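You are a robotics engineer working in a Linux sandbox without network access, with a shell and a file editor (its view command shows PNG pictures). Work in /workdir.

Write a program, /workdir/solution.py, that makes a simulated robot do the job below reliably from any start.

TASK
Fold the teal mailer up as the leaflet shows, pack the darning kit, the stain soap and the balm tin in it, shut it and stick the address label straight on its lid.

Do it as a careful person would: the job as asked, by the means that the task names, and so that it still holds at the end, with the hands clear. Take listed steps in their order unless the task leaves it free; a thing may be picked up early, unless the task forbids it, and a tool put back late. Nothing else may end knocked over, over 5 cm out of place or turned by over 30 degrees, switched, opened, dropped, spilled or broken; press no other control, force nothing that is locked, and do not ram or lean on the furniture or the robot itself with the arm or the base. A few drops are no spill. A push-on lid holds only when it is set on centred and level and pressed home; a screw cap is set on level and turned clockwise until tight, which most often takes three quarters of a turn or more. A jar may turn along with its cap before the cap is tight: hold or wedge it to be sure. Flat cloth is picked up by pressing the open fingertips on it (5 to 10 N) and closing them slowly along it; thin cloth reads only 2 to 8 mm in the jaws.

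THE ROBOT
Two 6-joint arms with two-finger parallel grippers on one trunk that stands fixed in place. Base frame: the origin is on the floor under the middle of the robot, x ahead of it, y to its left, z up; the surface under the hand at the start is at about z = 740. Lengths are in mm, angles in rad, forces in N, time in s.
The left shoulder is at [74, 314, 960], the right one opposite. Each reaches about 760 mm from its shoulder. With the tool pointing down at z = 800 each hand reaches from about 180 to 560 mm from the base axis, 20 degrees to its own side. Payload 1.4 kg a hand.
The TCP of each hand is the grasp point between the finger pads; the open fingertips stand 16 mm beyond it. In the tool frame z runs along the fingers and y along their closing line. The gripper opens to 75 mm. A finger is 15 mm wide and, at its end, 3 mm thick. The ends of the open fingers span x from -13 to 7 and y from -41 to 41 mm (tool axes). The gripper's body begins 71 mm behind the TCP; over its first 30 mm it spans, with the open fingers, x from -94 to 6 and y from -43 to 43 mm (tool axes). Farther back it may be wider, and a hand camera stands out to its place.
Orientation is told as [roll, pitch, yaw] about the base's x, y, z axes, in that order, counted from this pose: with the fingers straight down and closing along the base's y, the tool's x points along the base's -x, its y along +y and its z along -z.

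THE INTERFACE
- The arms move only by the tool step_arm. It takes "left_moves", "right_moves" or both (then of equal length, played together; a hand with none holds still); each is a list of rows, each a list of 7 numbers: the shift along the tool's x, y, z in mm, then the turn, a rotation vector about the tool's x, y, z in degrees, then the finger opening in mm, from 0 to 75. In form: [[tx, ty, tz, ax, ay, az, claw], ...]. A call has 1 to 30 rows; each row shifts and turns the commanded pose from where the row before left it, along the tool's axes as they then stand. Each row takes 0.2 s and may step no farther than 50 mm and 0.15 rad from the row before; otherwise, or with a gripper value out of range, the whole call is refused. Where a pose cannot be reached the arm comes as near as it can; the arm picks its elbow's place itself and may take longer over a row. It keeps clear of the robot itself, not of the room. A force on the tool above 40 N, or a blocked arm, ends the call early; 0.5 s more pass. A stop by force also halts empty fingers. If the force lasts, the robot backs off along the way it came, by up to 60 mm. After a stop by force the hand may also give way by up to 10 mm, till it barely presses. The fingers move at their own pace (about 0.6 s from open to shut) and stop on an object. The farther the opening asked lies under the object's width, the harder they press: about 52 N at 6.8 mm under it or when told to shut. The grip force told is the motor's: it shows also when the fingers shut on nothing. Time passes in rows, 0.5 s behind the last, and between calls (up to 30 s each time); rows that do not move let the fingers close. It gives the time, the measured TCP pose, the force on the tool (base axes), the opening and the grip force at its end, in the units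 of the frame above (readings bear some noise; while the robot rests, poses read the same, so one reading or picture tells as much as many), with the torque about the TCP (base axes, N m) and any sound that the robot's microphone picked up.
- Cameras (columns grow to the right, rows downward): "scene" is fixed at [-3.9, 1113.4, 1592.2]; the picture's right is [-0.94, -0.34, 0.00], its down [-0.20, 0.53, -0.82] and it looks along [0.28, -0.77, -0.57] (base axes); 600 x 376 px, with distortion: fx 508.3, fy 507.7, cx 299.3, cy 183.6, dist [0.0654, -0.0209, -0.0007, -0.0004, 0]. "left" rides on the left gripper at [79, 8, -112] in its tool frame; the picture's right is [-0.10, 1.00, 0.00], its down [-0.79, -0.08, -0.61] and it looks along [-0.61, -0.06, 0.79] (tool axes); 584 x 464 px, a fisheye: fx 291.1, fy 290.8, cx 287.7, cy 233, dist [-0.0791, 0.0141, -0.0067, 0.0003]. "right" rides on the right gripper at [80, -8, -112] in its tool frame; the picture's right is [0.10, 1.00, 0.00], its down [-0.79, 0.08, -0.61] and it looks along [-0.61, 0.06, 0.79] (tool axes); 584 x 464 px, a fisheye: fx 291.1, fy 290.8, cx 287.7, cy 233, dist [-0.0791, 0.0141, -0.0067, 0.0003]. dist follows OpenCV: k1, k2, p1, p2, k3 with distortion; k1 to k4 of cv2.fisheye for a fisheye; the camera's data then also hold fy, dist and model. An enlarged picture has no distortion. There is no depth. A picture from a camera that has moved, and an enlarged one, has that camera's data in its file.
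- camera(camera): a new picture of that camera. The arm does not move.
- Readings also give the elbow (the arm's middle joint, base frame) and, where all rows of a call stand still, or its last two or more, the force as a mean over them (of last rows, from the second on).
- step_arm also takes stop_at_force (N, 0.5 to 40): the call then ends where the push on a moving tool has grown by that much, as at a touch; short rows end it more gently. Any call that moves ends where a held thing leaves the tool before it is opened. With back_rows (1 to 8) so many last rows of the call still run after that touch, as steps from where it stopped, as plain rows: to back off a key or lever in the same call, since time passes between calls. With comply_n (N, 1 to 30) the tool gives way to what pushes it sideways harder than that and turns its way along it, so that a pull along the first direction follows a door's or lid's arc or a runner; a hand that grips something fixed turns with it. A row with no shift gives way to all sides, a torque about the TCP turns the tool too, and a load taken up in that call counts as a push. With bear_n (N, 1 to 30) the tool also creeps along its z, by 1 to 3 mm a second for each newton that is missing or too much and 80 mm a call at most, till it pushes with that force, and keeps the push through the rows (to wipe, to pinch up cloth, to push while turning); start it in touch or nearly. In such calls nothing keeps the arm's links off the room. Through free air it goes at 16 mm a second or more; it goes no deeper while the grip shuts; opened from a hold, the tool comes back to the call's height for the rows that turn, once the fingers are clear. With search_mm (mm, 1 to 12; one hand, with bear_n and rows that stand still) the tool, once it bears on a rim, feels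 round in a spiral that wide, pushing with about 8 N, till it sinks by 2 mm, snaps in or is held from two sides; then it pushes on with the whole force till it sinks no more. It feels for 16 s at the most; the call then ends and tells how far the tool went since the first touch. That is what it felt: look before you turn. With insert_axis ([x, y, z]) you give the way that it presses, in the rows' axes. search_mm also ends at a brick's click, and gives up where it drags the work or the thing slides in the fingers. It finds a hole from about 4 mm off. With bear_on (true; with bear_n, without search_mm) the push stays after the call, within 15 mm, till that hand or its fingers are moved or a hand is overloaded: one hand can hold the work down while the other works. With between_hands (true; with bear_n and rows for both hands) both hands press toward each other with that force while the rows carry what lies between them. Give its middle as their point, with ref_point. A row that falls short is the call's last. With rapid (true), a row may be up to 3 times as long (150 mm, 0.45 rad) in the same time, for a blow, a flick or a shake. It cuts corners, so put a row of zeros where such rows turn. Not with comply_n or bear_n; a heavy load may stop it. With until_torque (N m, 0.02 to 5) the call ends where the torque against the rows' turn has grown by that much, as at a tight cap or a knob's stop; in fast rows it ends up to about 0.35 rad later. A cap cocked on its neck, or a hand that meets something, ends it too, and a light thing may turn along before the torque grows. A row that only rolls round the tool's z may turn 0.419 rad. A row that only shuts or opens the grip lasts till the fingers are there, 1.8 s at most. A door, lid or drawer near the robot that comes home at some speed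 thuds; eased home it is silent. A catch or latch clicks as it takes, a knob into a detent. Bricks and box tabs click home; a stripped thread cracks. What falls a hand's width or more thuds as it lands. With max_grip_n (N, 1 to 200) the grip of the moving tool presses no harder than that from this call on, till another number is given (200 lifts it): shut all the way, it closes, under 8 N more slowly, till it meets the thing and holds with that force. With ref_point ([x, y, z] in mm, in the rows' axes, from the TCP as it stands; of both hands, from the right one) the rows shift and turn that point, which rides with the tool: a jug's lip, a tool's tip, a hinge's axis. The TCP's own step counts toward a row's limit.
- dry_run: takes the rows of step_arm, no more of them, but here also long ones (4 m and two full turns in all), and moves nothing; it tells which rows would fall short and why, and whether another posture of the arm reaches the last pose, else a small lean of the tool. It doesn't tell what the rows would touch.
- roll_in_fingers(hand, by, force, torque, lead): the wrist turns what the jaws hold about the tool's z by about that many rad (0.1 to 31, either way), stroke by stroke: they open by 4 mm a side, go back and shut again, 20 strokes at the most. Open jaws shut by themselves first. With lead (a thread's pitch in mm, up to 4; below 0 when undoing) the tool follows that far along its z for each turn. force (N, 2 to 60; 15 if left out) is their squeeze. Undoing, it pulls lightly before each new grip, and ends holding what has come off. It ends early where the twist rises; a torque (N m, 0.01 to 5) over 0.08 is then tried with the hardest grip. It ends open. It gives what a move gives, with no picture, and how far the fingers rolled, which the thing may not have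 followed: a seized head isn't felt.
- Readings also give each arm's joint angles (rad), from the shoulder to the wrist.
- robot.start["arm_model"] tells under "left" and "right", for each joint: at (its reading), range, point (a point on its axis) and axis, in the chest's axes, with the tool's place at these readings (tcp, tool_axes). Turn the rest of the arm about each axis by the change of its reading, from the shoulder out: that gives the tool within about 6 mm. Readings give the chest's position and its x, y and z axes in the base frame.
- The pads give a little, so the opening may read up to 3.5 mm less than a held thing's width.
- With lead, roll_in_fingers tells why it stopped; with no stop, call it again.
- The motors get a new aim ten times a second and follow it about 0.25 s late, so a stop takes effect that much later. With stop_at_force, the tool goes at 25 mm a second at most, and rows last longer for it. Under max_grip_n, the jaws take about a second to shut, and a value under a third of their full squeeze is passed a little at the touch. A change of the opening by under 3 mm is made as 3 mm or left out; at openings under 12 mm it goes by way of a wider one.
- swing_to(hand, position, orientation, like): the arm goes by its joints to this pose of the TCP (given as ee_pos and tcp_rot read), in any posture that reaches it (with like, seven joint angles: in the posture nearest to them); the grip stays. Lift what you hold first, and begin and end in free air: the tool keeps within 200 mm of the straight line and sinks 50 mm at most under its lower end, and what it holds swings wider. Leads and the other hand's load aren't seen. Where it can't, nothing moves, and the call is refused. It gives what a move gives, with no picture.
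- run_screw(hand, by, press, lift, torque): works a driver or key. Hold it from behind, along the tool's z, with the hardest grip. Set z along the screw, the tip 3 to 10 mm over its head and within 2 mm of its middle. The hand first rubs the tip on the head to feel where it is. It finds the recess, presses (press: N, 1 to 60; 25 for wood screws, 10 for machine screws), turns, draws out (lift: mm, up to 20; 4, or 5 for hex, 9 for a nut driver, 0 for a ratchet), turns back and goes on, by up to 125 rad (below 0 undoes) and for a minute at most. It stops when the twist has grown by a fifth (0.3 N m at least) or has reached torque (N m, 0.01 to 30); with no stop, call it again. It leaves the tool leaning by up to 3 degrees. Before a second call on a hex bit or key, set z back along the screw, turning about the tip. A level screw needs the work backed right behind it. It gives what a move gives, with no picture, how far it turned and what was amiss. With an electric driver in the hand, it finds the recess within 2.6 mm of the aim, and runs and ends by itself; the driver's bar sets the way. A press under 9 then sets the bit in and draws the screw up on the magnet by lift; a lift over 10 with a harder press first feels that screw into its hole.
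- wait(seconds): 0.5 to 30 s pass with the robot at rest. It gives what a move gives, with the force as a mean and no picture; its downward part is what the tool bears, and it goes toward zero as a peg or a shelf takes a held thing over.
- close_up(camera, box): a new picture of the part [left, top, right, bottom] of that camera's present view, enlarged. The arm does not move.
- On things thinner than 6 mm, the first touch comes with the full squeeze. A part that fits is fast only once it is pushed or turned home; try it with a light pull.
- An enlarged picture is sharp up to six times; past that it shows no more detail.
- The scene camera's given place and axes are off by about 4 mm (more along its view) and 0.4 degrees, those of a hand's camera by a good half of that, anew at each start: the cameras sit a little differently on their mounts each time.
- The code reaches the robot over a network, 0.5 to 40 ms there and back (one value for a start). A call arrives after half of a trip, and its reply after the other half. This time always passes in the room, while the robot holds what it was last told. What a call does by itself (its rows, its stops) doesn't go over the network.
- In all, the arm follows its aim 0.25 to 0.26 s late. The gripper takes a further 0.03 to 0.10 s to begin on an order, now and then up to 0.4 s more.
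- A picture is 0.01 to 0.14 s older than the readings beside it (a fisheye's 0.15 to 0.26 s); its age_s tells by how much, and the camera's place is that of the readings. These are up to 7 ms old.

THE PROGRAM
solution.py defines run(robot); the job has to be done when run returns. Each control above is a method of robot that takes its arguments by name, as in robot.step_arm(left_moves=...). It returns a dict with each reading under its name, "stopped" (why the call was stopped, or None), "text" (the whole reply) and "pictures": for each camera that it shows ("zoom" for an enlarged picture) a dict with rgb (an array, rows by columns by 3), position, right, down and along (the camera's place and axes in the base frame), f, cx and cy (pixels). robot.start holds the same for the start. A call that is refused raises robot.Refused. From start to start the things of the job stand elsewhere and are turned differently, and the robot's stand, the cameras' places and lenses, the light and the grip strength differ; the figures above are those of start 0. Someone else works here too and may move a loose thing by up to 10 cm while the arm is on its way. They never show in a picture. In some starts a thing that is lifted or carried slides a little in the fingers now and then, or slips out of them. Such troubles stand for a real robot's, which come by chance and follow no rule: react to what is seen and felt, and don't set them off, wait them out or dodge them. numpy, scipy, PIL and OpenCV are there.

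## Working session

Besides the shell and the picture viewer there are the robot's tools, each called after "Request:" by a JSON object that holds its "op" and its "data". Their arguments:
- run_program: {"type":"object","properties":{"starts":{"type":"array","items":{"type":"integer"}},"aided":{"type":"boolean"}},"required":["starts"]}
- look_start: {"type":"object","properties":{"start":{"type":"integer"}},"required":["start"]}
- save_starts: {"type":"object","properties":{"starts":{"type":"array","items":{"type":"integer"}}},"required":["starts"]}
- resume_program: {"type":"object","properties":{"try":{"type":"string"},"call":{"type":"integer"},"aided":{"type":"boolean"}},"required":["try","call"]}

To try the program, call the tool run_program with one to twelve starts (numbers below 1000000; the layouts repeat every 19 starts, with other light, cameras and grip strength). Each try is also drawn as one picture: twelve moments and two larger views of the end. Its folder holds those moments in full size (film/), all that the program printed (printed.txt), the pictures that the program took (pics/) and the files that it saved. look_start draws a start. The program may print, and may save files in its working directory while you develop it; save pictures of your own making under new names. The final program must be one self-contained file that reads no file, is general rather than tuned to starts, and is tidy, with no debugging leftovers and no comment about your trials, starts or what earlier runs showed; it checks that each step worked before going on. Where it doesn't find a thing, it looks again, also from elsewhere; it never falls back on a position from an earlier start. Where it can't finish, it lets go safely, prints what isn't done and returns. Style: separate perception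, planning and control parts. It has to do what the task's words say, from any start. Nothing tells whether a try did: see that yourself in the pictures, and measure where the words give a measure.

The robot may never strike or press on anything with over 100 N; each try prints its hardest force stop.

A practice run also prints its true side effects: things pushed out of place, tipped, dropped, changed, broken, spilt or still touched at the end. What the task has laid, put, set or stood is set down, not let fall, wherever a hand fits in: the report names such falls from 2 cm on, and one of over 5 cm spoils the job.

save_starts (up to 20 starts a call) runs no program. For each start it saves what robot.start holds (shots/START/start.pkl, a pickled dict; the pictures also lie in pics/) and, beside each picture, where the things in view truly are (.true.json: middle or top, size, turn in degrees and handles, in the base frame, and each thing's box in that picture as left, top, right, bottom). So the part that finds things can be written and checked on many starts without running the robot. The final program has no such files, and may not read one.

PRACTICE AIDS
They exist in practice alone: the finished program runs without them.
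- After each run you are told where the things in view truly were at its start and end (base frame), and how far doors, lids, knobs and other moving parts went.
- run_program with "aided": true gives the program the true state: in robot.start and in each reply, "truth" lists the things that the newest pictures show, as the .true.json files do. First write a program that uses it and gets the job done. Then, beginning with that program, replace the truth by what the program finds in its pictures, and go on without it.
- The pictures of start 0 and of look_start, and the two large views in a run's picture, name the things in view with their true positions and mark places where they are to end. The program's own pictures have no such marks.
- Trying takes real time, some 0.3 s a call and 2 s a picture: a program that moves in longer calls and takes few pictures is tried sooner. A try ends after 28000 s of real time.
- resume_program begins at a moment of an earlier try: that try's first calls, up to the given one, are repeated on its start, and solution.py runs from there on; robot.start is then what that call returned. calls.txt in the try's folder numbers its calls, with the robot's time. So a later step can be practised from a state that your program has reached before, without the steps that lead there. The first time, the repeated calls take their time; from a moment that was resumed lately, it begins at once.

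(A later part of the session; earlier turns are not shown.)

```bash
cd /workdir && rm -f /tmp/x.py && ls && wc -l src/* && cat build.py && cat hooks.py && cat dev.py
```

```text
build.py
dev.py
exp
fit0.py
fit2.py
hooks.py
last.sh
lay.py
log.txt
logs.sh
offline.py
old
pics
runs
shots
show.py
solution.py
src
start0
t.py
tile.py
tplace.py
v
verbose.txt
      0 src/__pycache__
    207 src/arms.py
    118 src/body.py
     92 src/camera.py
     87 src/closing.py
    109 src/eyes.py
    212 src/folding.py
    192 src/geom.py
     17 src/job.py
     70 src/mailer.py
    153 src/outline.py
    131 src/packing.py
    290 src/plans.py
     70 src/room.py
    207 src/stages.py
     73 src/survey.py
    160 src/things.py
    121 src/worker.py
   2309 totalwc: src/__pycache__: Is a directory
```

```bash
cd /workdir && cat src/geom.py src/mailer.py src/plans.py
```

```text
import numpy as np
from scipy.spatial.transform import Rotation

TABLE = 740.0
TIP = 16.0
SIDE = {'left': 1, 'right': -1}
OTHER = {'left': 'right', 'right': 'left'}
DOWN = np.diag([-1.0, 1.0, -1.0])
EX, EY, EZ = np.eye(3)


class Trouble(Exception):
    """A step did not work out."""


def vec(*a):
    return np.array(a, float)


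def unit(v):
    return np.asarray(v, float) / (np.linalg.norm(v, axis=-1, keepdims=True) + 1e-12)


def sind(deg):
    return np.sin(np.radians(deg))


def cosd(deg):
    return np.cos(np.radians(deg))


def cross_matrix(w):
    return np.array([[0, -w[2], w[1]], [w[2], 0, -w[0]], [-w[1], w[0], 0]])


def rot(axis, deg):
    return exp_rot(unit(axis) * np.radians(deg))


def rotvec(R):
    return Rotation.from_matrix(R).as_rotvec()


def exp_rot(w):
    a = np.sqrt(w[0] ** 2 + w[1] ** 2 + w[2] ** 2)
    K = cross_matrix(w)
    if a < 1e-9:
        return np.eye(3) + K
    return np.eye(3) + np.sin(a) / a * K + (1 - np.cos(a)) / a ** 2 * K @ K


def pose(p=(0, 0, 0), R=None):
    T = np.eye(4)
    T[:3, 3] = p
    if R is not None:
        T[:3, :3] = R
    return T


def inv(T):
    return pose(-T[:3, :3].T @ T[:3, 3], T[:3, :3].T)


def apply(T, P):
    return np.asarray(P, float) @ T[:3, :3].T + T[:3, 3]


def shifted(T, d):
    return pose(T[:3, 3] + d, T[:3, :3])


def hinge(point, axis, deg):
    R = rot(axis, deg)
    return pose(np.asarray(point, float) - R @ point, R)


def blend(A, B, s):
    w = rotvec(A[:3, :3].T @ B[:3, :3])
    return pose(A[:3, 3] + s * (B[:3, 3] - A[:3, 3]), A[:3, :3] @ exp_rot(s * w))


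def gap(A, B):
    """Distance (mm) and angle (degrees) between two poses."""
    return (np.linalg.norm(A[:3, 3] - B[:3, 3]),
            np.degrees(np.linalg.norm(rotvec(A[:3, :3].T @ B[:3, :3]))))


def heading(T):
    return np.degrees(np.arctan2(T[1, 0], T[0, 0]))


def wrap(deg, period=360.0):
    return (deg + period / 2) % period - period / 2


def tool_axes(along, camera_side):
    """Tool orientation from the fingers' direction and the side on which the camera rides."""
    z = unit(along)
    x = unit(np.asarray(camera_side, float) - z * (z @ camera_side))
    return np.column_stack([x, np.cross(z, x), z])


def lying(x, y, yaw, z=0.0):
    """Pose of a thing that lies level, z above the table."""
    return pose((x, y, TABLE + z), rot(EZ, yaw))


def from_rpy(rpy):
    return Rotation.from_euler('xyz', rpy).as_matrix() @ DOWN


class Chain:
    """Forward and inverse kinematics of one arm, from the model that the robot tells."""
    USED = [0, 1, 3, 4, 5, 6]

    def __init__(self, model, chest):
        def pick(key):
            return np.array(model[key], float)[self.USED]
        self.at, self.range = pick('at'), pick('range')
        self.point = pick('point') + chest
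        self.axis = unit(pick('axis'))
        self.cross = np.array([cross_matrix(a) for a in self.axis])
        axes = Rotation.from_matrix(np.array(model['tool_axes']).T).as_matrix()
        self.home = pose(np.array(model['tcp']) + chest, axes)

    def solve(self, T):
        """Joint angles for pose T in closed form (limits not applied), or None where it is too far."""
        P, A = self.point, self.axis
        z0, z = self.home[:3, 2], T[:3, 2]
        wrist0 = P[5] + z0 * (z0 @ (P[4] - P[5]))
        wrist = apply(T @ inv(self.home), wrist0)
        out0 = np.cross(A[1], EZ)
        out0 *= np.sign(out0 @ (wrist0 - P[0]))
        out = unit((wrist - P[0]) * (1, 1, 0))

        def planar(v, ahead=out0):
            return complex(v @ ahead, v[2])
        upper, fore, hand = planar(P[2] - P[1]), planar(P[3] - P[2]), planar(wrist0 - P[3])
        pitch = np.angle(planar(z, out) / planar(z0))
        span = planar(wrist - P[0], out) - planar(P[1] - P[0]) - hand * np.exp(1j * pitch)
        c = (abs(upper) ** 2 + abs(span) ** 2 - abs(fore) ** 2) / (2 * abs(upper) * abs(span))
        if abs(c) > 1:
            return None
        elbow = abs(upper) * np.exp(1j * (np.angle(span) + np.arccos(c)))
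        turns = np.diff([0, np.angle(elbow / upper), np.angle((span - elbow) / fore), pitch])
        side = np.cross(out0, EZ)
        change = np.zeros(6)
        change[0] = np.arctan2(np.cross(out0, out)[2], out0 @ out) * A[0][2]
        change[1:4] = turns * np.sign(A[1:4] @ side)
        rest = exp_rot(-side * pitch) @ exp_rot(-A[0] * change[0]) @ T[:3, :3]
        change[4] = np.arctan2(np.cross(z0, rest[:, 2]) @ A[4], z0 @ rest[:, 2])
        x0, x = self.home[:3, 0], exp_rot(-A[4] * change[4]) @ rest[:, 0]
        change[5] = np.arctan2(np.cross(x0, x) @ A[5], x0 @ x)
        middle = self.range.mean(1)
        return middle + wrap(self.at + change - middle, 2 * np.pi)

    def frames(self, q):
        """Tool pose, and a point on and the direction of each joint's axis; q may be a stack of postures."""
        turn = (q - self.at)[..., None, None]
        joints = np.zeros(q.shape + (4, 4))
        joints[..., :3, :3] = np.eye(3) + np.sin(turn) * self.cross + (1 - np.cos(turn)) * (self.cross @ self.cross)
        joints[..., :3, 3] = self.point - np.einsum('...jab,jb->...ja', joints[..., :3, :3], self.point)
        joints[..., 3, 3] = 1
        for j in range(1, 6):
            joints[..., j, :, :] = joints[..., j - 1, :, :] @ joints[..., j, :, :]
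        R = joints[..., :3, :3]
        return (joints[..., 5, :, :] @ self.home, np.einsum('...jab,jb->...ja', R, self.point) + joints[..., :3, 3],
                np.einsum('...jab,jb->...ja', R, self.axis))

    def fk(self, q):
        return self.frames(q)[0]

    def jacobian(self, q):
        T, points, axes = self.frames(q)
        return T, np.vstack([np.cross(axes, T[:3, 3] - points).T, axes.T])

    def ik(self, T, q0, steps=40):
        """Joint angles (limits not applied) nearest to q0 for pose T, and the remaining error."""
        q = np.array(q0, float)
        weight = vec(1, 1, 1, 200, 200, 200)
        for _ in range(steps):
            now, J = self.jacobian(q)
            e = np.r_[T[:3, 3] - now[:3, 3], rotvec(T[:3, :3] @ now[:3, :3].T)] * weight
            if np.linalg.norm(e) < 0.05:
                break
            J = J * weight[:, None]
            dq = np.linalg.solve(J.T @ J + 30 * np.eye(6), J.T @ e)
            q += dq * min(1.0, 0.4 / np.abs(dq).max())
        return q, np.linalg.norm(e)

    def margin(self, q):
        return np.minimum(q - self.range[:, 0], self.range[:, 1] - q).min(-1)
import numpy as np
from geom import *

CARD = 3.0


def both_halves(half):
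    return half + [(x, -y) for x, y in half[::-1]]


def cut_pattern():
    """The blank's panels: name -> (parent, point on the crease, its axis, outline).

    The mailer's frame lies under the middle of its base, x toward the lid and y to the left.
    """
    ear = [(65.5, 100), (66, 155), (70, 159), (113, 159), (127, 133), (129, 100)]
    wing = [(134, 92), (138, 107), (150, 123), (170, 139.5), (186, 149.5), (227, 150), (248, 92)]
    panels = {
        'base': (None, (0, 0), EY, both_halves([(-64, 103), (64, 103)])),
        'front': ('base', (-64, 0), EY, both_halves([(-121, 0.1), (-124, 7), (-131, 10), (-131, 100), (-64, 100)])),
        'back': ('base', (64, 0), -EY, both_halves([(64, 100), (132.5, 100)])),
        'lid': ('back', (132.5, 0), -EY, both_halves([(132.5, 92), (255, 92)])),
        'tuck': ('lid', (255, 0), -EY, both_halves([(255, 87), (296, 87), (310, 81), (316, 67)])),
    }
    for side, s in SIDE.items():
        for name, parent, y, outline in (
                ('front ear', 'front', 100, [(-x, y) for x, y in ear]),
                ('back ear', 'back', 100, ear),
                ('wing', 'lid', 92, wing),
                ('outer', 'base', 103, [(-64, 103), (-64, 171), (64, 171), (64, 103)]),
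                ('top', side + ' outer', 171, [(-62, 171), (-62, 178), (62, 178), (62, 171)]),
                ('inner', side + ' top', 178, [(-60, 178), (-58, 242.6), (58, 242.6), (60, 178)])):
            panels[f'{side} {name}'] = (parent, (0, s * y), s * EX, [(x, s * y) for x, y in outline])
    return {name: (parent, vec(*point, CARD / 2), axis, np.array([(*p, CARD / 2) for p in outline], float))
            for name, (parent, point, axis, outline) in panels.items()}


PANELS = cut_pattern()


def panel_pose(name, folds):
    """Where the folds (degrees, by panel) take a panel of the flat blank."""
    parent, point, axis, _ = PANELS[name]
    if parent is None:
        return np.eye(4)
    return panel_pose(parent, folds) @ hinge(point, axis, folds.get(name, 0.0))


class Mailer:
    """The mailer's pose and the angles of its folds."""

    def __init__(self, T, folds=None):
        self.T, self.folds = T, {name: 0.0 for name in PANELS} | (folds or {})

    def changed(self, T=None, folds=None):
        return Mailer(self.T if T is None else T, self.folds | (folds or {}))

    def poses(self):
        poses = {None: self.T}
        for name, (parent, point, axis, _) in PANELS.items():
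            poses[name] = poses[parent] @ hinge(point, axis, self.folds[name])
        return np.array([poses[name] for name in PANELS])

    def blocks(self):
        """Each panel as a thin block: (pose of its middle, half sizes)."""
        blocks = []
        for T, (_, _, _, outline) in zip(self.poses(), PANELS.values()):
            low, high = outline.min(0), outline.max(0)
            blocks.append((T @ pose((low + high) / 2), (high - low + (0, 0, CARD)) / 2))
        return blocks
import numpy as np
from geom import *
from mailer import *
from things import *


class Way:
    """A waypoint: the tool's true pose, its opening and the force it exerts; what is left out stays as it was."""

    def __init__(self, T=None, opening=None, push=None):
        self.T, self.opening, self.push = T, opening, None if push is None else np.array(push, float)

    def after(self, last):
        return Way(last.T if self.T is None else self.T, last.opening if self.opening is None else self.opening,
                   last.push if self.push is None else self.push)


# Ways are laid out in the mailer's frame for a hand that works on its left side; placed() mirrors them for the right.
UPRIGHT = tool_axes(-EZ, -EX)
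NO_PUSH = (0, 0, 0)


def placed(T, hand, ways):
    """Ways in the base frame, from ways in the frame T."""
    if isinstance(ways, Way):
        return placed(T, hand, [ways])[0]
    S = np.diag([1.0, SIDE[hand], 1, 1])
    return [Way(None if w.T is None else T @ S @ w.T @ S, w.opening,
                None if w.push is None else T[:3, :3] @ S[:3, :3] @ w.push) for w in ways]


def tip_at(point, R, x=0.0, y=0.0, back=0.0):
    """The tool's pose that puts the point (x, y) of its fingertips' plane at a place, or so far back from it."""
    return pose(point, R) @ pose((-x, -y, -TIP - back))


def slanted(forward=0.0, inward=0.0, yaw=0.0):
    """The upright tool, turned by yaw and then with its fingers pointing forward and toward the mailer's middle."""
    return rot(EX, -inward) @ rot(EY, -forward) @ rot(EZ, -yaw) @ UPRIGHT


def on_panel(name, folds, x, y, under=0.0):
    """A point of the flat blank after folding; under is its distance from the card's middle on the outer side."""
    return apply(panel_pose(name, folds), (x, y, CARD / 2 - under))


def drag_ways():
    """A fingertip goes down into the corner between the side flap and the back ear, pulls there, and leaves."""
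    R = tool_axes((0.3, -0.05, -1), (-0.87, 0.5, 0))
    points = (84, 172, 60), (84, 172, 15), (84, 172, -3), (70, 163, -3), (62, 162, -3), (80, 170, 0), (90, 172, 50)
    return [Way(tip_at(p, R), 0) for p in points]


def scoop_ways():
    """The outer finger pushes the wing's edge up by friction, turns its flat side under it and slides in."""
    def way(y, z, tilt, twist=0, yaw=10):
        R = rot(EZ, -yaw) @ rot(EX, -tilt) @ rot(EY, -twist) @ UPRIGHT
        return Way(tip_at((203, 150 + y, z), R, -6, 37.5), 75)
    return [way(18, 45, 12), way(13, 8, 12), way(13, -5, 12), way(-16, -3, 12),
            way(-16, 19, 12), way(-16, 19, 12, 32), way(-16, 19, 56, 32), way(-32, 12, 58, 10, -12)]


def backstop_ways():
    """A fingertip at the other wing's edge, which keeps the blank from sliding while it is scooped."""
    return [Way(tip_at((203, 150 + y, z), slanted(22, 5), 7, -3), 0)
            for y, z in ((18, 45), (13, 8), (13, -5), (-14, -3), (13, 5), (13, 45))]


def pin_base_ways():
    R = tool_axes((0.12, -0.05, -1), (0.24, 0.97, 0))
    return [Way(tip_at((0, 58, z), R), 0, NO_PUSH) for z in (45, 12, 2)] + [Way(push=(0, 0, -18))]


def raise_lid_way(angle, back=0.0):
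    """The outer finger under the lid, with lid and back wall at an angle."""
    turn, slope = np.interp(angle, (30, 90), (-12, 28)), np.interp(angle, (0, 70, 100), (32, 10, 0))
    y, depth = (np.interp(angle, (10, 20), pair) for pair in ((115, 76), (32, 14)))
    R = rot(EZ, -turn) @ rot(EX, slope - 90) @ UPRIGHT
    point = (np.interp(angle, (10, 60), (197, 194)), y, -1.5 - depth * np.tan(np.radians(slope)))
    return Way(panel_pose('back', {'back': angle}) @ tip_at(point, R, 0, 17.5, back), 35)


LID_GRIP = tip_at((194, 76, 0), rot(EZ, -33) @ rot(EX, -90) @ UPRIGHT)


def lid_way(back, lid=0.0, grip=LID_GRIP, tilt=0.0, opening=0.0, push=NO_PUSH):
    """The lid pinched from the side; tilt rocks the mailer backward, so that its front comes off the table."""
    return Way(rocked(tilt) @ panel_pose('lid', {'back': back, 'lid': lid}) @ grip, opening, push)


def rocked(tilt):
    return hinge((112, 0, 0), EY, tilt)


def press_back_way(angle, under=0.0, force=0.0):
    """A fingertip on the outside of the back wall, which leans in over the base."""
    R = tool_axes((0.05, -0.21, -1), (-0.82, 0.57, 0))
    return Way(tip_at(on_panel('back', {'back': angle}, 120, 40, under + 1.5), R), 0, (-0.25 * force, 0, -force))


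def front_way(angle, slope=0.0, opening=0.0, back=0.0, push=NO_PUSH):
    """The front wall pinched near one end."""
    R = rot(EY, slope) @ tool_axes((cosd(30), -sind(30), 0), EY)
    return Way(panel_pose('front', {'front': angle}) @ tip_at((-94, 66, CARD / 2), R, back=back), opening, push)


def ear_way(wall, angle, reach=42.0, z=14.0, off=7.0):
    """A fingertip on the outside of an ear of the upright front or back wall."""
    if wall == 'front':
        s, R = -1, tool_axes((0.176, -0.839, -1), (-0.94, 0.342, 0))
    else:
        s, R = 1, rot(EZ, 0.6 * max(angle - 90, 0)) @ slanted(15, np.interp(angle, (60, 120), (52, 28)))
    point = (s * (64 - reach * sind(angle) + off * cosd(angle)), 100 + reach * cosd(angle) + off * sind(angle), z)
    return Way(tip_at(point, R), 0)


def ear_ways(wall):
    """The ways to an ear, through its fold (far beyond square, since it springs back) and away again."""
    if wall == 'front':
        approach = [ear_way(wall, -45, 90, 90), ear_way(wall, -45, 75, 30), ear_way(wall, -45, 54)]
        fold = [ear_way(wall, a) for a in (-10, 20, 50, 75, 100, 125, 145, 165)]
    else:
        round_it = [Way(tip_at(p, slanted(15, 52)), 0)
                    for p in ((60, 230, 60), (138, 190, 25), (135, 135, 12), (100, 138, 12), (72, 143, 12))]
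        approach = round_it[:3]
        fold = round_it[3:] + [ear_way(wall, a, z=12 if a < 40 else 14) for a in (15, 35, 50, 75, 100, 125, 145, 170)]
    away = [ear_way(wall, a) for a in (135, 110, 85)] + [ear_way(wall, 70, off=15), ear_way(wall, 70, 60, 70, 70)]
    return approach, fold, away


def flap_point(outer, inner, reach, under):
    """A point on the outside of the inner wall; inner is the sum of the two creases on the wall's top."""
    folds = {'left outer': outer, 'left top': inner / 2, 'left inner': inner / 2}
    return on_panel('left inner', folds, 0, 178 + reach, under + 1.5)


def flap_push(angle, force):
    return 0, -force * sind(angle), force * cosd(angle)


def under_flap_ways():
    """The outer finger goes under the side flap, while the other hand tips the mailer."""
    R = rot(EZ, 15) @ slanted(10, 52)
    return [Way(tip_at((-10, y, z), R, 0, 37.5), 75) for y, z in ((270, 100), (258, 33), (198, 33))]


def raise_flap_ways():
    """The ways that break the outer wall's crease, and those that lead away."""
    def way(outer, tilt, x, reach, forward, force):
        R = rot(EY, -forward) @ slanted(0, tilt)
        return Way(tip_at(flap_point(outer, 0, reach, 2) + (x, 0, 0), R, 0, 37.5), 75, flap_push(outer, force))
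    return ([way(22, 55, -12, 27, 10, 2), way(36, 55, -14, 25, 12, 3), way(55, 44, -22, 30, 24, 2),
             way(72, 32, -25, 35, 24, 2), way(92, 24, -25, 35, 24, 2)],
            [way(70, 35, -25, 40, 24, 0), way(45, 48, -25, 45, 24, 0), way(36, 50, -25, 110, 10, 0)])


def roll_ways(outer=34.0):
    """The inner finger rolls the flap over the ears, till the jaws straddle the double wall."""
    def way(outer, inner, tilt, opening, force, reach, under=3, forward=22):
        point = flap_point(outer, inner, reach, under) + (-20, 0, 0)
        return Way(tip_at(point, slanted(forward, tilt), 0, -opening / 2), opening, flap_push(outer + inner, force))
    return [way(outer, 0, 42, 0, 0, 95, forward=15), way(outer + 2, 0, 42, 0, 0, 42, forward=15),
            way(55, 0, 36, 20, 2, 42, forward=20), way(75, 0, 25, 50, 2, 44), way(92, 0, 15, 75, 2, 45),
            way(92, 30, 8, 75, 4, 45), way(92, 65, 0, 75, 4, 45), way(92, 100, -7, 75, 4, 45, 1),
            way(91, 130, -7, 66, 3, 48, 0), way(90, 156, -3, 36, 2, 48, 0)]


def wall_way(z, opening=None, push=NO_PUSH, x=-20.0, y=99.5, forward=22.0):
    """The jaws over the double side wall."""
    return Way(tip_at((x, y, z), slanted(forward)), opening, push)


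def wall_top_way(z, force=0.0, y=96.5):
    """A fingertip across the top of the double wall."""
    return Way(tip_at((-5, y, z), slanted(15, 0, -90)), 0, (0, 0, -force))


def wall_hold_way(z=35.0, opening=None):
    return wall_way(z, opening, x=-22, forward=33)


def tuck_twist_way(lid, tuck, lean, opening=10.0, back=0.0):
    """The tuck flap between the fingers, whose tips lie at its crease."""
    point = on_panel('tuck', {'back': 90, 'lid': lid, 'tuck': tuck}, 257, 30)
    return Way(tip_at(point, rot(EY, -lean) @ rot(EX, -30) @ tool_axes(-EZ, EY), back=back), opening)


def tuck_twist_ways():
    way = tuck_twist_way
    return ([way(0, 0, 10, 40, 70), way(0, 0, 10, 40), way(0, 0, 8, 14)],
            [way(-3, 20, 28), way(-6, 50, 54), way(-10, 75, 75), way(-12, 95, 93)],
            [way(-5, 70, 68), way(0, 50, 52, 30), way(0, 50, 52, 30, 85)])


def wing_twist_ways():
    """The wing between the fingers, whose tips lie at its crease: the ways in, through the twist and out."""
    def way(angle, lead=0, opening=10, back=0):
        T, pitch = panel_pose('left wing', {'back': 90, 'left wing': angle}), np.interp(angle, (0, 70), (30, 17))
        R = T[:3, :3] @ rot(EX, lead) @ tool_axes((-sind(pitch), -cosd(pitch), 0), -EX)
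        return Way(tip_at(apply(T, (198.5, 102, CARD / 2)), R, back=back), opening)
    return ([way(0, 0, 45, 80), way(0, 0, 45)], [way(0), way(20, 6), way(55, 6), way(90, 7)],
            [way(50), way(48, 0, 30), way(48, 0, 30, 80)])


def wing_way(lid, wing, opening, force=0.0, down=0.0, under=3.0, back=0.0):
    """One finger on the outside of the wing and the other behind the lid; shut, they lay the wing on the lid."""
    folds = {'back': 90, 'lid': lid, 'left wing': wing}
    L, low = panel_pose('lid', folds)[:3, :3], np.clip(lid / 55, 0, 1)
    pitch = 24 + 21 * low
    R = rot(EY, 3) @ L @ rot(EX, -10 * low) @ tool_axes((-sind(pitch), -cosd(pitch), 0), EX)
    point = on_panel('left wing', folds, 216.5, 92 + np.interp(wing, (130, 178), (40, 34)), under)
    push = (0, panel_pose('left wing', folds)[1, 2] * force, -down)
    return Way(tip_at(point, R, 0, np.sign(R[:, 1] @ L[:, 2]) * opening / 2, back), opening, push)


def wing_fold_ways(wing=48.0):
    return ([wing_way(3, wing - 3, 50, under=15, back=45), wing_way(3, wing - 3, 50, under=15), wing_way(3, wing, 50, under=10)],
            [wing_way(3, *w) for w in ((65, 58, 1.5), (90, 60, 3), (110, 56, 4), (130, 42, 4), (155, 22, 2), (178, 0, 0))])


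def wing_release_ways(lid):
    return [wing_way(lid, *w) for w in ((155, 24), (130, 46), (100, 62), (80, 62))] + [wing_way(lid, 80, 62, back=60)]


def lower_lid_way(lid, inward, down):
    way = wing_way(lid, 178, 0, down=down)
    return Way(way.T, 0, way.push - inward * vec(cosd(lid), 0, sind(lid)))


def across_lid(lean):
    return rot(EY, -lean) @ rot(EX, -22) @ tool_axes(-EZ, EY)


def knee_way(lid, tuck, opening, lean, force=0.0, down=0.0, up=0.0):
    """One finger on the outside of the tuck flap and the other behind the lid."""
    folds, R = {'back': 90, 'lid': lid, 'tuck': tuck}, across_lid(lean)
    push = panel_pose('tuck', folds)[:3, 2] * force - down * EZ
    return Way(tip_at(on_panel('tuck', folds, 295, 25, 3) + up * EZ, R, 0, -np.sign(R[0, 1]) * opening / 2), opening, push)


def knee_ways(lid, tuck):
    """The ways to the tuck flap of the half lowered lid, those that fold it, and those that lead it into the box."""
    return ([knee_way(lid, tuck, 70, 0, up=up) for up in (50, 8)],
            [knee_way(lid, *w) for w in ((55, 70, 0, 2), (75, 72, 3, 3.5), (95, 66, 6, 5), (110, 58, 10, 5.5))],
            [knee_way(lid, 114, 38, 12, down=6)] + [knee_way(a, 114, 38, a - 33, down=8) for a in (56, 63, 70)])


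def press_lid_way(lid, opening=0.0, force=0.0, under=3.0, lean=10.0):
    R = across_lid(lean)
    point = on_panel('lid', {'back': 90, 'lid': lid}, 217.5, 25, under)
    return Way(tip_at(point, R, 0, np.sign(R[0, 1]) * opening / 2), opening, (0, 0, -force))


LID_TOP = 70.0
# In the order of packing: where the item is set down, where it is slid to, and the hand's leans that fit in the box.
PACKING = {'balm tin': ((24, -38), (28, -57), (38, 34)),
           'darning kit': ((4, 39), (4, 47), (30, 24, 36)),
           'stain soap': ((-8, -6), (-8, -6), (28, 22, 33))}


def item_way(lean, z, opening=None, yaw=0.0, inward=0.0):
    """The jaws across an item, in the item's frame, with the item z above its place."""
    return Way(tip_at((0, 0, z + 3 + 7 * abs(sind(lean))), rot(EZ, yaw) @ slanted(lean, inward)), opening)


def rake_ways(size, lean):
    """The parted fingertips go down behind an item and draw it nearer; x runs away from the arm."""
    points = (size + 22, 60), (size + 22, 6), (size - 95, 6), (size - 75, 50)
    return [Way(tip_at((x, 0, z), slanted(lean)), 26) for x, z in points]


def label_way(grip, inside, z, opening=None):
    """The jaws on the label's near end, in the frame of that end; grip is (pitch, heading, side of the camera)."""
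    pitch, turn, side = grip
    return Way(tip_at((inside, 0, z), rot(EY, pitch) @ rot(EZ, turn) @ tool_axes(EX, side * EY)), opening)


def pick_label_ways(grip):
    return ([label_way(grip, -30, 45, 24), label_way(grip, -15, 0, 24), label_way(grip, 12, 0, 24)],
            [label_way(grip, inside, z) for inside, z in ((14, 15), (20, 40), (10, 90))])


def lay_label_ways(grip):
    """The label's far end meets the lid first; the held end then comes down in an arc about it."""
    arc = [label_way(grip, 90 - np.sqrt(78 ** 2 - min(z, 45) ** 2), z) for z in (90, 50, 40, 25, 12, 5)]
    return arc, [label_way(grip, 12, 7, 10), label_way(grip, -25, 7), label_way(grip, -25, 40)]


def smooth_label_way(x, y, z, force=0.0):
    return Way(tip_at((x, y, z), rot(EX, -25) @ slanted(15)), 0, (0, 0, -force))
```

```bash
cd /workdir && cat build.py && echo ------- && cat hooks.py && echo ------- && cat dev.py && echo ---- && cat logs.sh
```

```text
"""build.py [dev]: joins src/ into solution.py"""
import re,sys,os
PARTS=[('GEOMETRY AND MODELS',['geom','mailer']),('PERCEPTION',['camera','outline','things','eyes']),('PLANNING',['body','room','plans','stages']),('CONTROL',['arms','worker','survey','folding','packing','closing','labelling','job'])]
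head=open('src/head.txt').read() if os.path.exists('src/head.txt') else ''
imports=set(); out=[]
for title,mods in PARTS:
    out.append('# '+'-'*118+'\n# '+title+'\n# '+'-'*118+'\n')
    for m in mods:
        if not os.path.exists(f'src/{m}.py'): continue
        body=[]
        for l in open(f'src/{m}.py'):
            if re.match(r'from \w+ import \*',l): continue
            if re.match(r'(import|from) ',l): imports.add(l.strip()); continue
            body.append(l)
        out.append(''.join(body).strip('\n')+'\n\n')
std=sorted(i for i in imports if i.split()[1] in('re','functools','itertools')); rest=sorted(imports-set(std),key=lambda i:(i.startswith('from'),i))
text=head+'\n'.join(sorted(std,key=lambda i:(i.startswith('from'),i)))+'\n\n'+'\n'.join(rest)+'\n\n'+'\n'.join(out).rstrip('\n')+'\n'
if 'dev' in sys.argv: text+=open('dev.py').read()
open('solution.py','w').write(text); compile(text,'solution.py','exec'); print(text.count('\n'),'lines')
-------
LAST = 99
_cal = Eyes.calibrate
def _calibrate(s, sightings, blank):
    T, size = _cal(s, sightings, blank); U = SPY.thing('teal mailer')
    say('calib', len(sightings), 'worst', np.sort(size)[-3:], 'gauge', _err(T, U))
    if U is not None: SPY.G = T @ inv(U)
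    return T, size
Eyes.calibrate = _calibrate
def _dump(v): return dict(name=v.name, rgb=v.rgb, pose=v.pose, clear=v.clear > .5, f=v.f, centre=v.centre, dist=v.dist, fisheye=v.fisheye)
_acc = Worker.accept; NFIT = [0]
def _accept(s, fit, spread):
    U = SPY.thing('teal mailer'); f = SPY.folds(); NFIT[0] += 1
    say('  fit%d c%d v%d sup %.2f n%d' % (NFIT[0], SPY.calls, len(fit.views), fit.support, fit.hits.sum()), 'err', _err(fit.mailer.T, U),
        ' '.join('%s%.0f~%.0f/%s' % (_abbr(k), fit.mailer.folds[k], d, '%.0f' % f[k] if k in f else '?') for k, d in zip(fit.loose, fit.doubt[6:])), _where()[8:44])
    return _acc(s, fit, spread)
Worker.accept = _accept
_fm = fit_mailer; NFM = [0]
def fit_mailer(views, guess, spread, loose):
    fit = _fm(views, guess, spread, loose)
    if SPY.job.room.feeder is not None:
        NFM[0] += 1; pickle.dump(dict(views=[_dump(v) for v in views], guess=(guess.T, guess.folds), spread=spread, loose=loose, fit=(fit.mailer.T, fit.mailer.folds), truth=(SPY.thing('teal mailer'), SPY.folds())), open('look%03d.pkl' % SPY.calls, 'wb'))
        if fit.support < .8 or fit.doubt[[0, 1, 5]].max() > 1: say('   weak c%d v%d sup %.2f' % (SPY.calls, len(views), fit.support), fit.doubt[[0, 1, 5]])
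    return fit
_li = Packer.look_at_item
def _look_at_item(s, name, view=None):
    d = _li(s, name, view); say('  item', name, 'moved %.0f' % d, 'err', _err(s.room.items[name], SPY.thing(name), 180)); return d
Packer.look_at_item = _look_at_item
_pi = Worker.pinch
def _pinch(s, hand, a, b):
    r = _pi(s, hand, a, b); say('  pinch', hand, s.mover[hand].width, r); return r
Worker.pinch = _pinch
def after(job, spy, i):
    r = job.room
    if i == 0: say('far %.0f' % (r.far - apply(r.mailer.T, (316, 0, 0))[0]), 'label', _err(r.label, spy.thing('address label')), *['| ' + _err(T, spy.thing(n), 180) for n, T in r.items.items()])
    if i == 1: say('  places', *['%s %.0f,%.0f,%.0f' % (k, *T[:2, 3], heading(T)) for k, T in job.places.items()])
def failed(job, spy):
    job.eyes.close_up(apply(job.room.mailer.T, (0, 0, 60)), 260)
    for h in SIDE: job.eyes.take(h)
VERBOSE = open('/workdir/verbose.txt').read().split() if os.path.exists('/workdir/verbose.txt') else []
_mv = Mover.move
def _move(s, paths, *a, **k):
    try: _mv(s, paths, *a, **k)
    finally:
        names = [f.name for f in traceback.extract_stack()]
        if any(v in names for v in VERBOSE):
            U = SPY.thing('teal mailer'); U = inv(SPY.job.room.mailer.T if U is None else U); line = [f.lineno for f in traceback.extract_stack() if f.name in VERBOSE][-1]
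            say('    @%d c%d' % (line, SPY.calls), *['%s tip%s lag%s a%.0f w%.1f' % (h[0], np.round(apply(U @ s[h].pose, (0, 0, 16))), np.round(apply(U @ s[h].pose, (0, 0, 16)) - apply(U @ s[h].aim, (0, 0, 16))), gap(s[h].pose, s[h].aim)[1], s[h].width) for h in paths], SPY.brief()[5:])
Mover.move = _move
if os.path.exists('/tmp/x.py'): exec(open('/tmp/x.py').read())
-------


# DEVELOPMENT HARNESS
import os, sys, pickle, time as _time, traceback, builtins
np.set_printoptions(precision=1, suppress=True, linewidth=220)
_log = open('log.txt', 'w')
def say(*a): builtins.print(*a, file=_log, flush=True)
SHORT = {'front wall': 'front', 'back wall': 'back', 'tuck flap': 'tuck'}
def _short(n):
    n = n[12:]; n = SHORT.get(n, n)
    return n.replace(' lid wing', ' wing').replace(' wall top', ' top').replace(' wall', '')
def _abbr(n): return {'front': 'F', 'back': 'B', 'lid': 'L', 'tuck': 'T'}.get(n) or ''.join(w[0] for w in n.split())
def _fs(f): return ' '.join('%s%.0f' % (_abbr(k), v) for k, v in f.items() if abs(v) > 1.5)
def _key(r): return '%.1f_%.0f_%.0f' % (r['time_s'], sum(r['left_ee_pos']), sum(r['right_ee_pos']))
class Spy:
    def __init__(s, robot):
        s.robot, s.start, s.truth, s.all, s.calls, s.key, s.kcall, s.G = robot, dict(robot.start), [], {}, 0, None, 0, np.eye(4)
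        s.Refused = getattr(robot, 'Refused', Exception); s.note(robot.start); s.now = robot.start['time_s']
    def note(s, r):
        if r.get('truth'):
            s.truth = r['truth']; s.all.update({t['name']: t for t in r['truth']})
        s.now = r.get('time_s', 0) or getattr(s, 'now', 0)
    def __getattr__(s, name):
        def call(**k):
            r = getattr(s.robot, name)(**k); s.calls += 1; s.note(r)
            if name == 'step_arm':
                s.key, s.kcall, s.last = _key(r), s.calls, r
                bad = [l for l in r['text'].split('\n') if 'out of reach' in l]
                if r['stopped'] or bad: say('   STOP call', s.calls, (r['stopped'] or '')[:150], [b[:200] for b in bad], _where())
                for l in r['text'].split('\n'):
                    if l.startswith('heard'): say('   ', l, _where())
            return r
        return call
    def thing(s, name):
        t = s.all.get(name)
        return t and s.G @ pose((*t['centre'][:2], t['centre'][2] - t['size'][2] / 2), rot(EZ, t['yaw'] + (90 if name in ('teal mailer', 'address label') else 0)))
    def folds(s): return {_short(t['name']): t['now'] for t in s.truth if 'now' in t and t['name'].startswith('teal')}
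    def brief(s):
        T = s.thing('teal mailer'); f = s.folds()
        return '' if T is None else 'TRUE %.0f,%.0f,%.0f t%g %s' % (T[0, 3], T[1, 3], heading(T), s.all['teal mailer']['tilt'], _fs({k: f[k] for k in PANELS if k in f}))
def _where(): return '<'.join('%s:%d' % (f.name, f.lineno) for f in traceback.extract_stack()[::-1] if f.name not in ('_where', 'call', 'send', 'play', 'move', 'go', 'swing', 'run', '<module>', 'wrapped', 'attempt'))[:70]
def _err(T, U, period=360): return 'none' if T is None or U is None else '%s %.0f' % ((inv(U) @ T)[:3, 3], wrap(heading(T) - heading(U), period))
def _save(job, spy, index):
    state = dict(index=index, G=spy.G, all=spy.all, calls=spy.kcall, start={k: v for k, v in spy.first.items() if k != 'truth'},
                 arms={h: {k: v for k, v in vars(a).items() if k != 'chain'} for h, a in job.mover.arms.items()},
                 eyes=(job.eyes.mount, job.eyes.scene_error, job.eyes.table), mailer=(job.room.mailer.T, job.room.mailer.folds),
                 room={k: v for k, v in vars(job.room).items() if k != 'mailer'},
                 job={k: v for k, v in vars(job).items() if k not in ('mover', 'eyes', 'room')})
    os.makedirs('/tmp/states', exist_ok=True); pickle.dump(state, open('/tmp/states/' + spy.key, 'wb')); pickle.dump(state, open('state%02d.pkl' % index, 'wb'))
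def _load(spy):
    want = np.array(_key(spy.start).split('_'), float)
    near = [f for f in os.listdir('/tmp/states') if (np.abs(np.array(f.split('_'), float) - want) <= (.25, 1, 1)).all()]
    return pickle.load(open(max(('/tmp/states/' + f for f in near), key=os.path.getmtime), 'rb'))
def restore(spy, s):
    spy.start, spy.G, spy.all, spy.calls = s['start'], s['G'], s['all'] | spy.all, s['calls']; job = Job(spy)
    for h, v in s['arms'].items(): vars(job.mover[h]).update(v)
    job.eyes.mount, job.eyes.scene_error, job.eyes.table = s['eyes']
    vars(job.room).update(s['room']); job.room.mailer = Mailer(*s['mailer']); vars(job).update(s['job'])
    return job
def run(robot):
    global SPY
    SPY = spy = Spy(robot); first = 0
    if robot.start['time_s'] > 0:
        s = _load(spy); job = restore(spy, s); first = s['index']; job.mover.take(robot.start); spy.key, spy.kcall = _key(robot.start), spy.calls
    else: job = Job(spy)
    spy.first, spy.job = spy.start, job; t0 = _time.process_time()
    exec(open('/workdir/hooks.py').read(), globals())
    try:
        for i, step in list(enumerate(job.steps()))[first:LAST + 1]:
            name = getattr(step, '__name__', None) or step.func.__name__ + str(step.args)
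            if i: _save(job, spy, i)
            say('== %d %s call %d t=%.0f' % (i, name, spy.kcall, spy.now), spy.brief())
            step(); after(job, spy, i)
        if spy.key: _save(job, spy, i + 1)
        say('== END call %d t=%.0f cpu %.0f' % (spy.kcall, spy.now, _time.process_time() - t0), spy.brief())
    except Exception as e:
        say('FAIL', repr(e), [(f.name, f.lineno) for f in traceback.extract_tb(e.__traceback__)][1:], 'call', spy.calls, spy.brief())
        failed(job, spy)
----
#!/bin/bash
# logs.sh N [grep pattern]: logs of the newest N runs
cd /workdir; for d in $(ls -d runs/*/ | sort -V | tail -${1:-1}); do echo "#### $d"; grep -E "${2:-.}" $d/log.txt | cut -c1-${3:-250}; done
```

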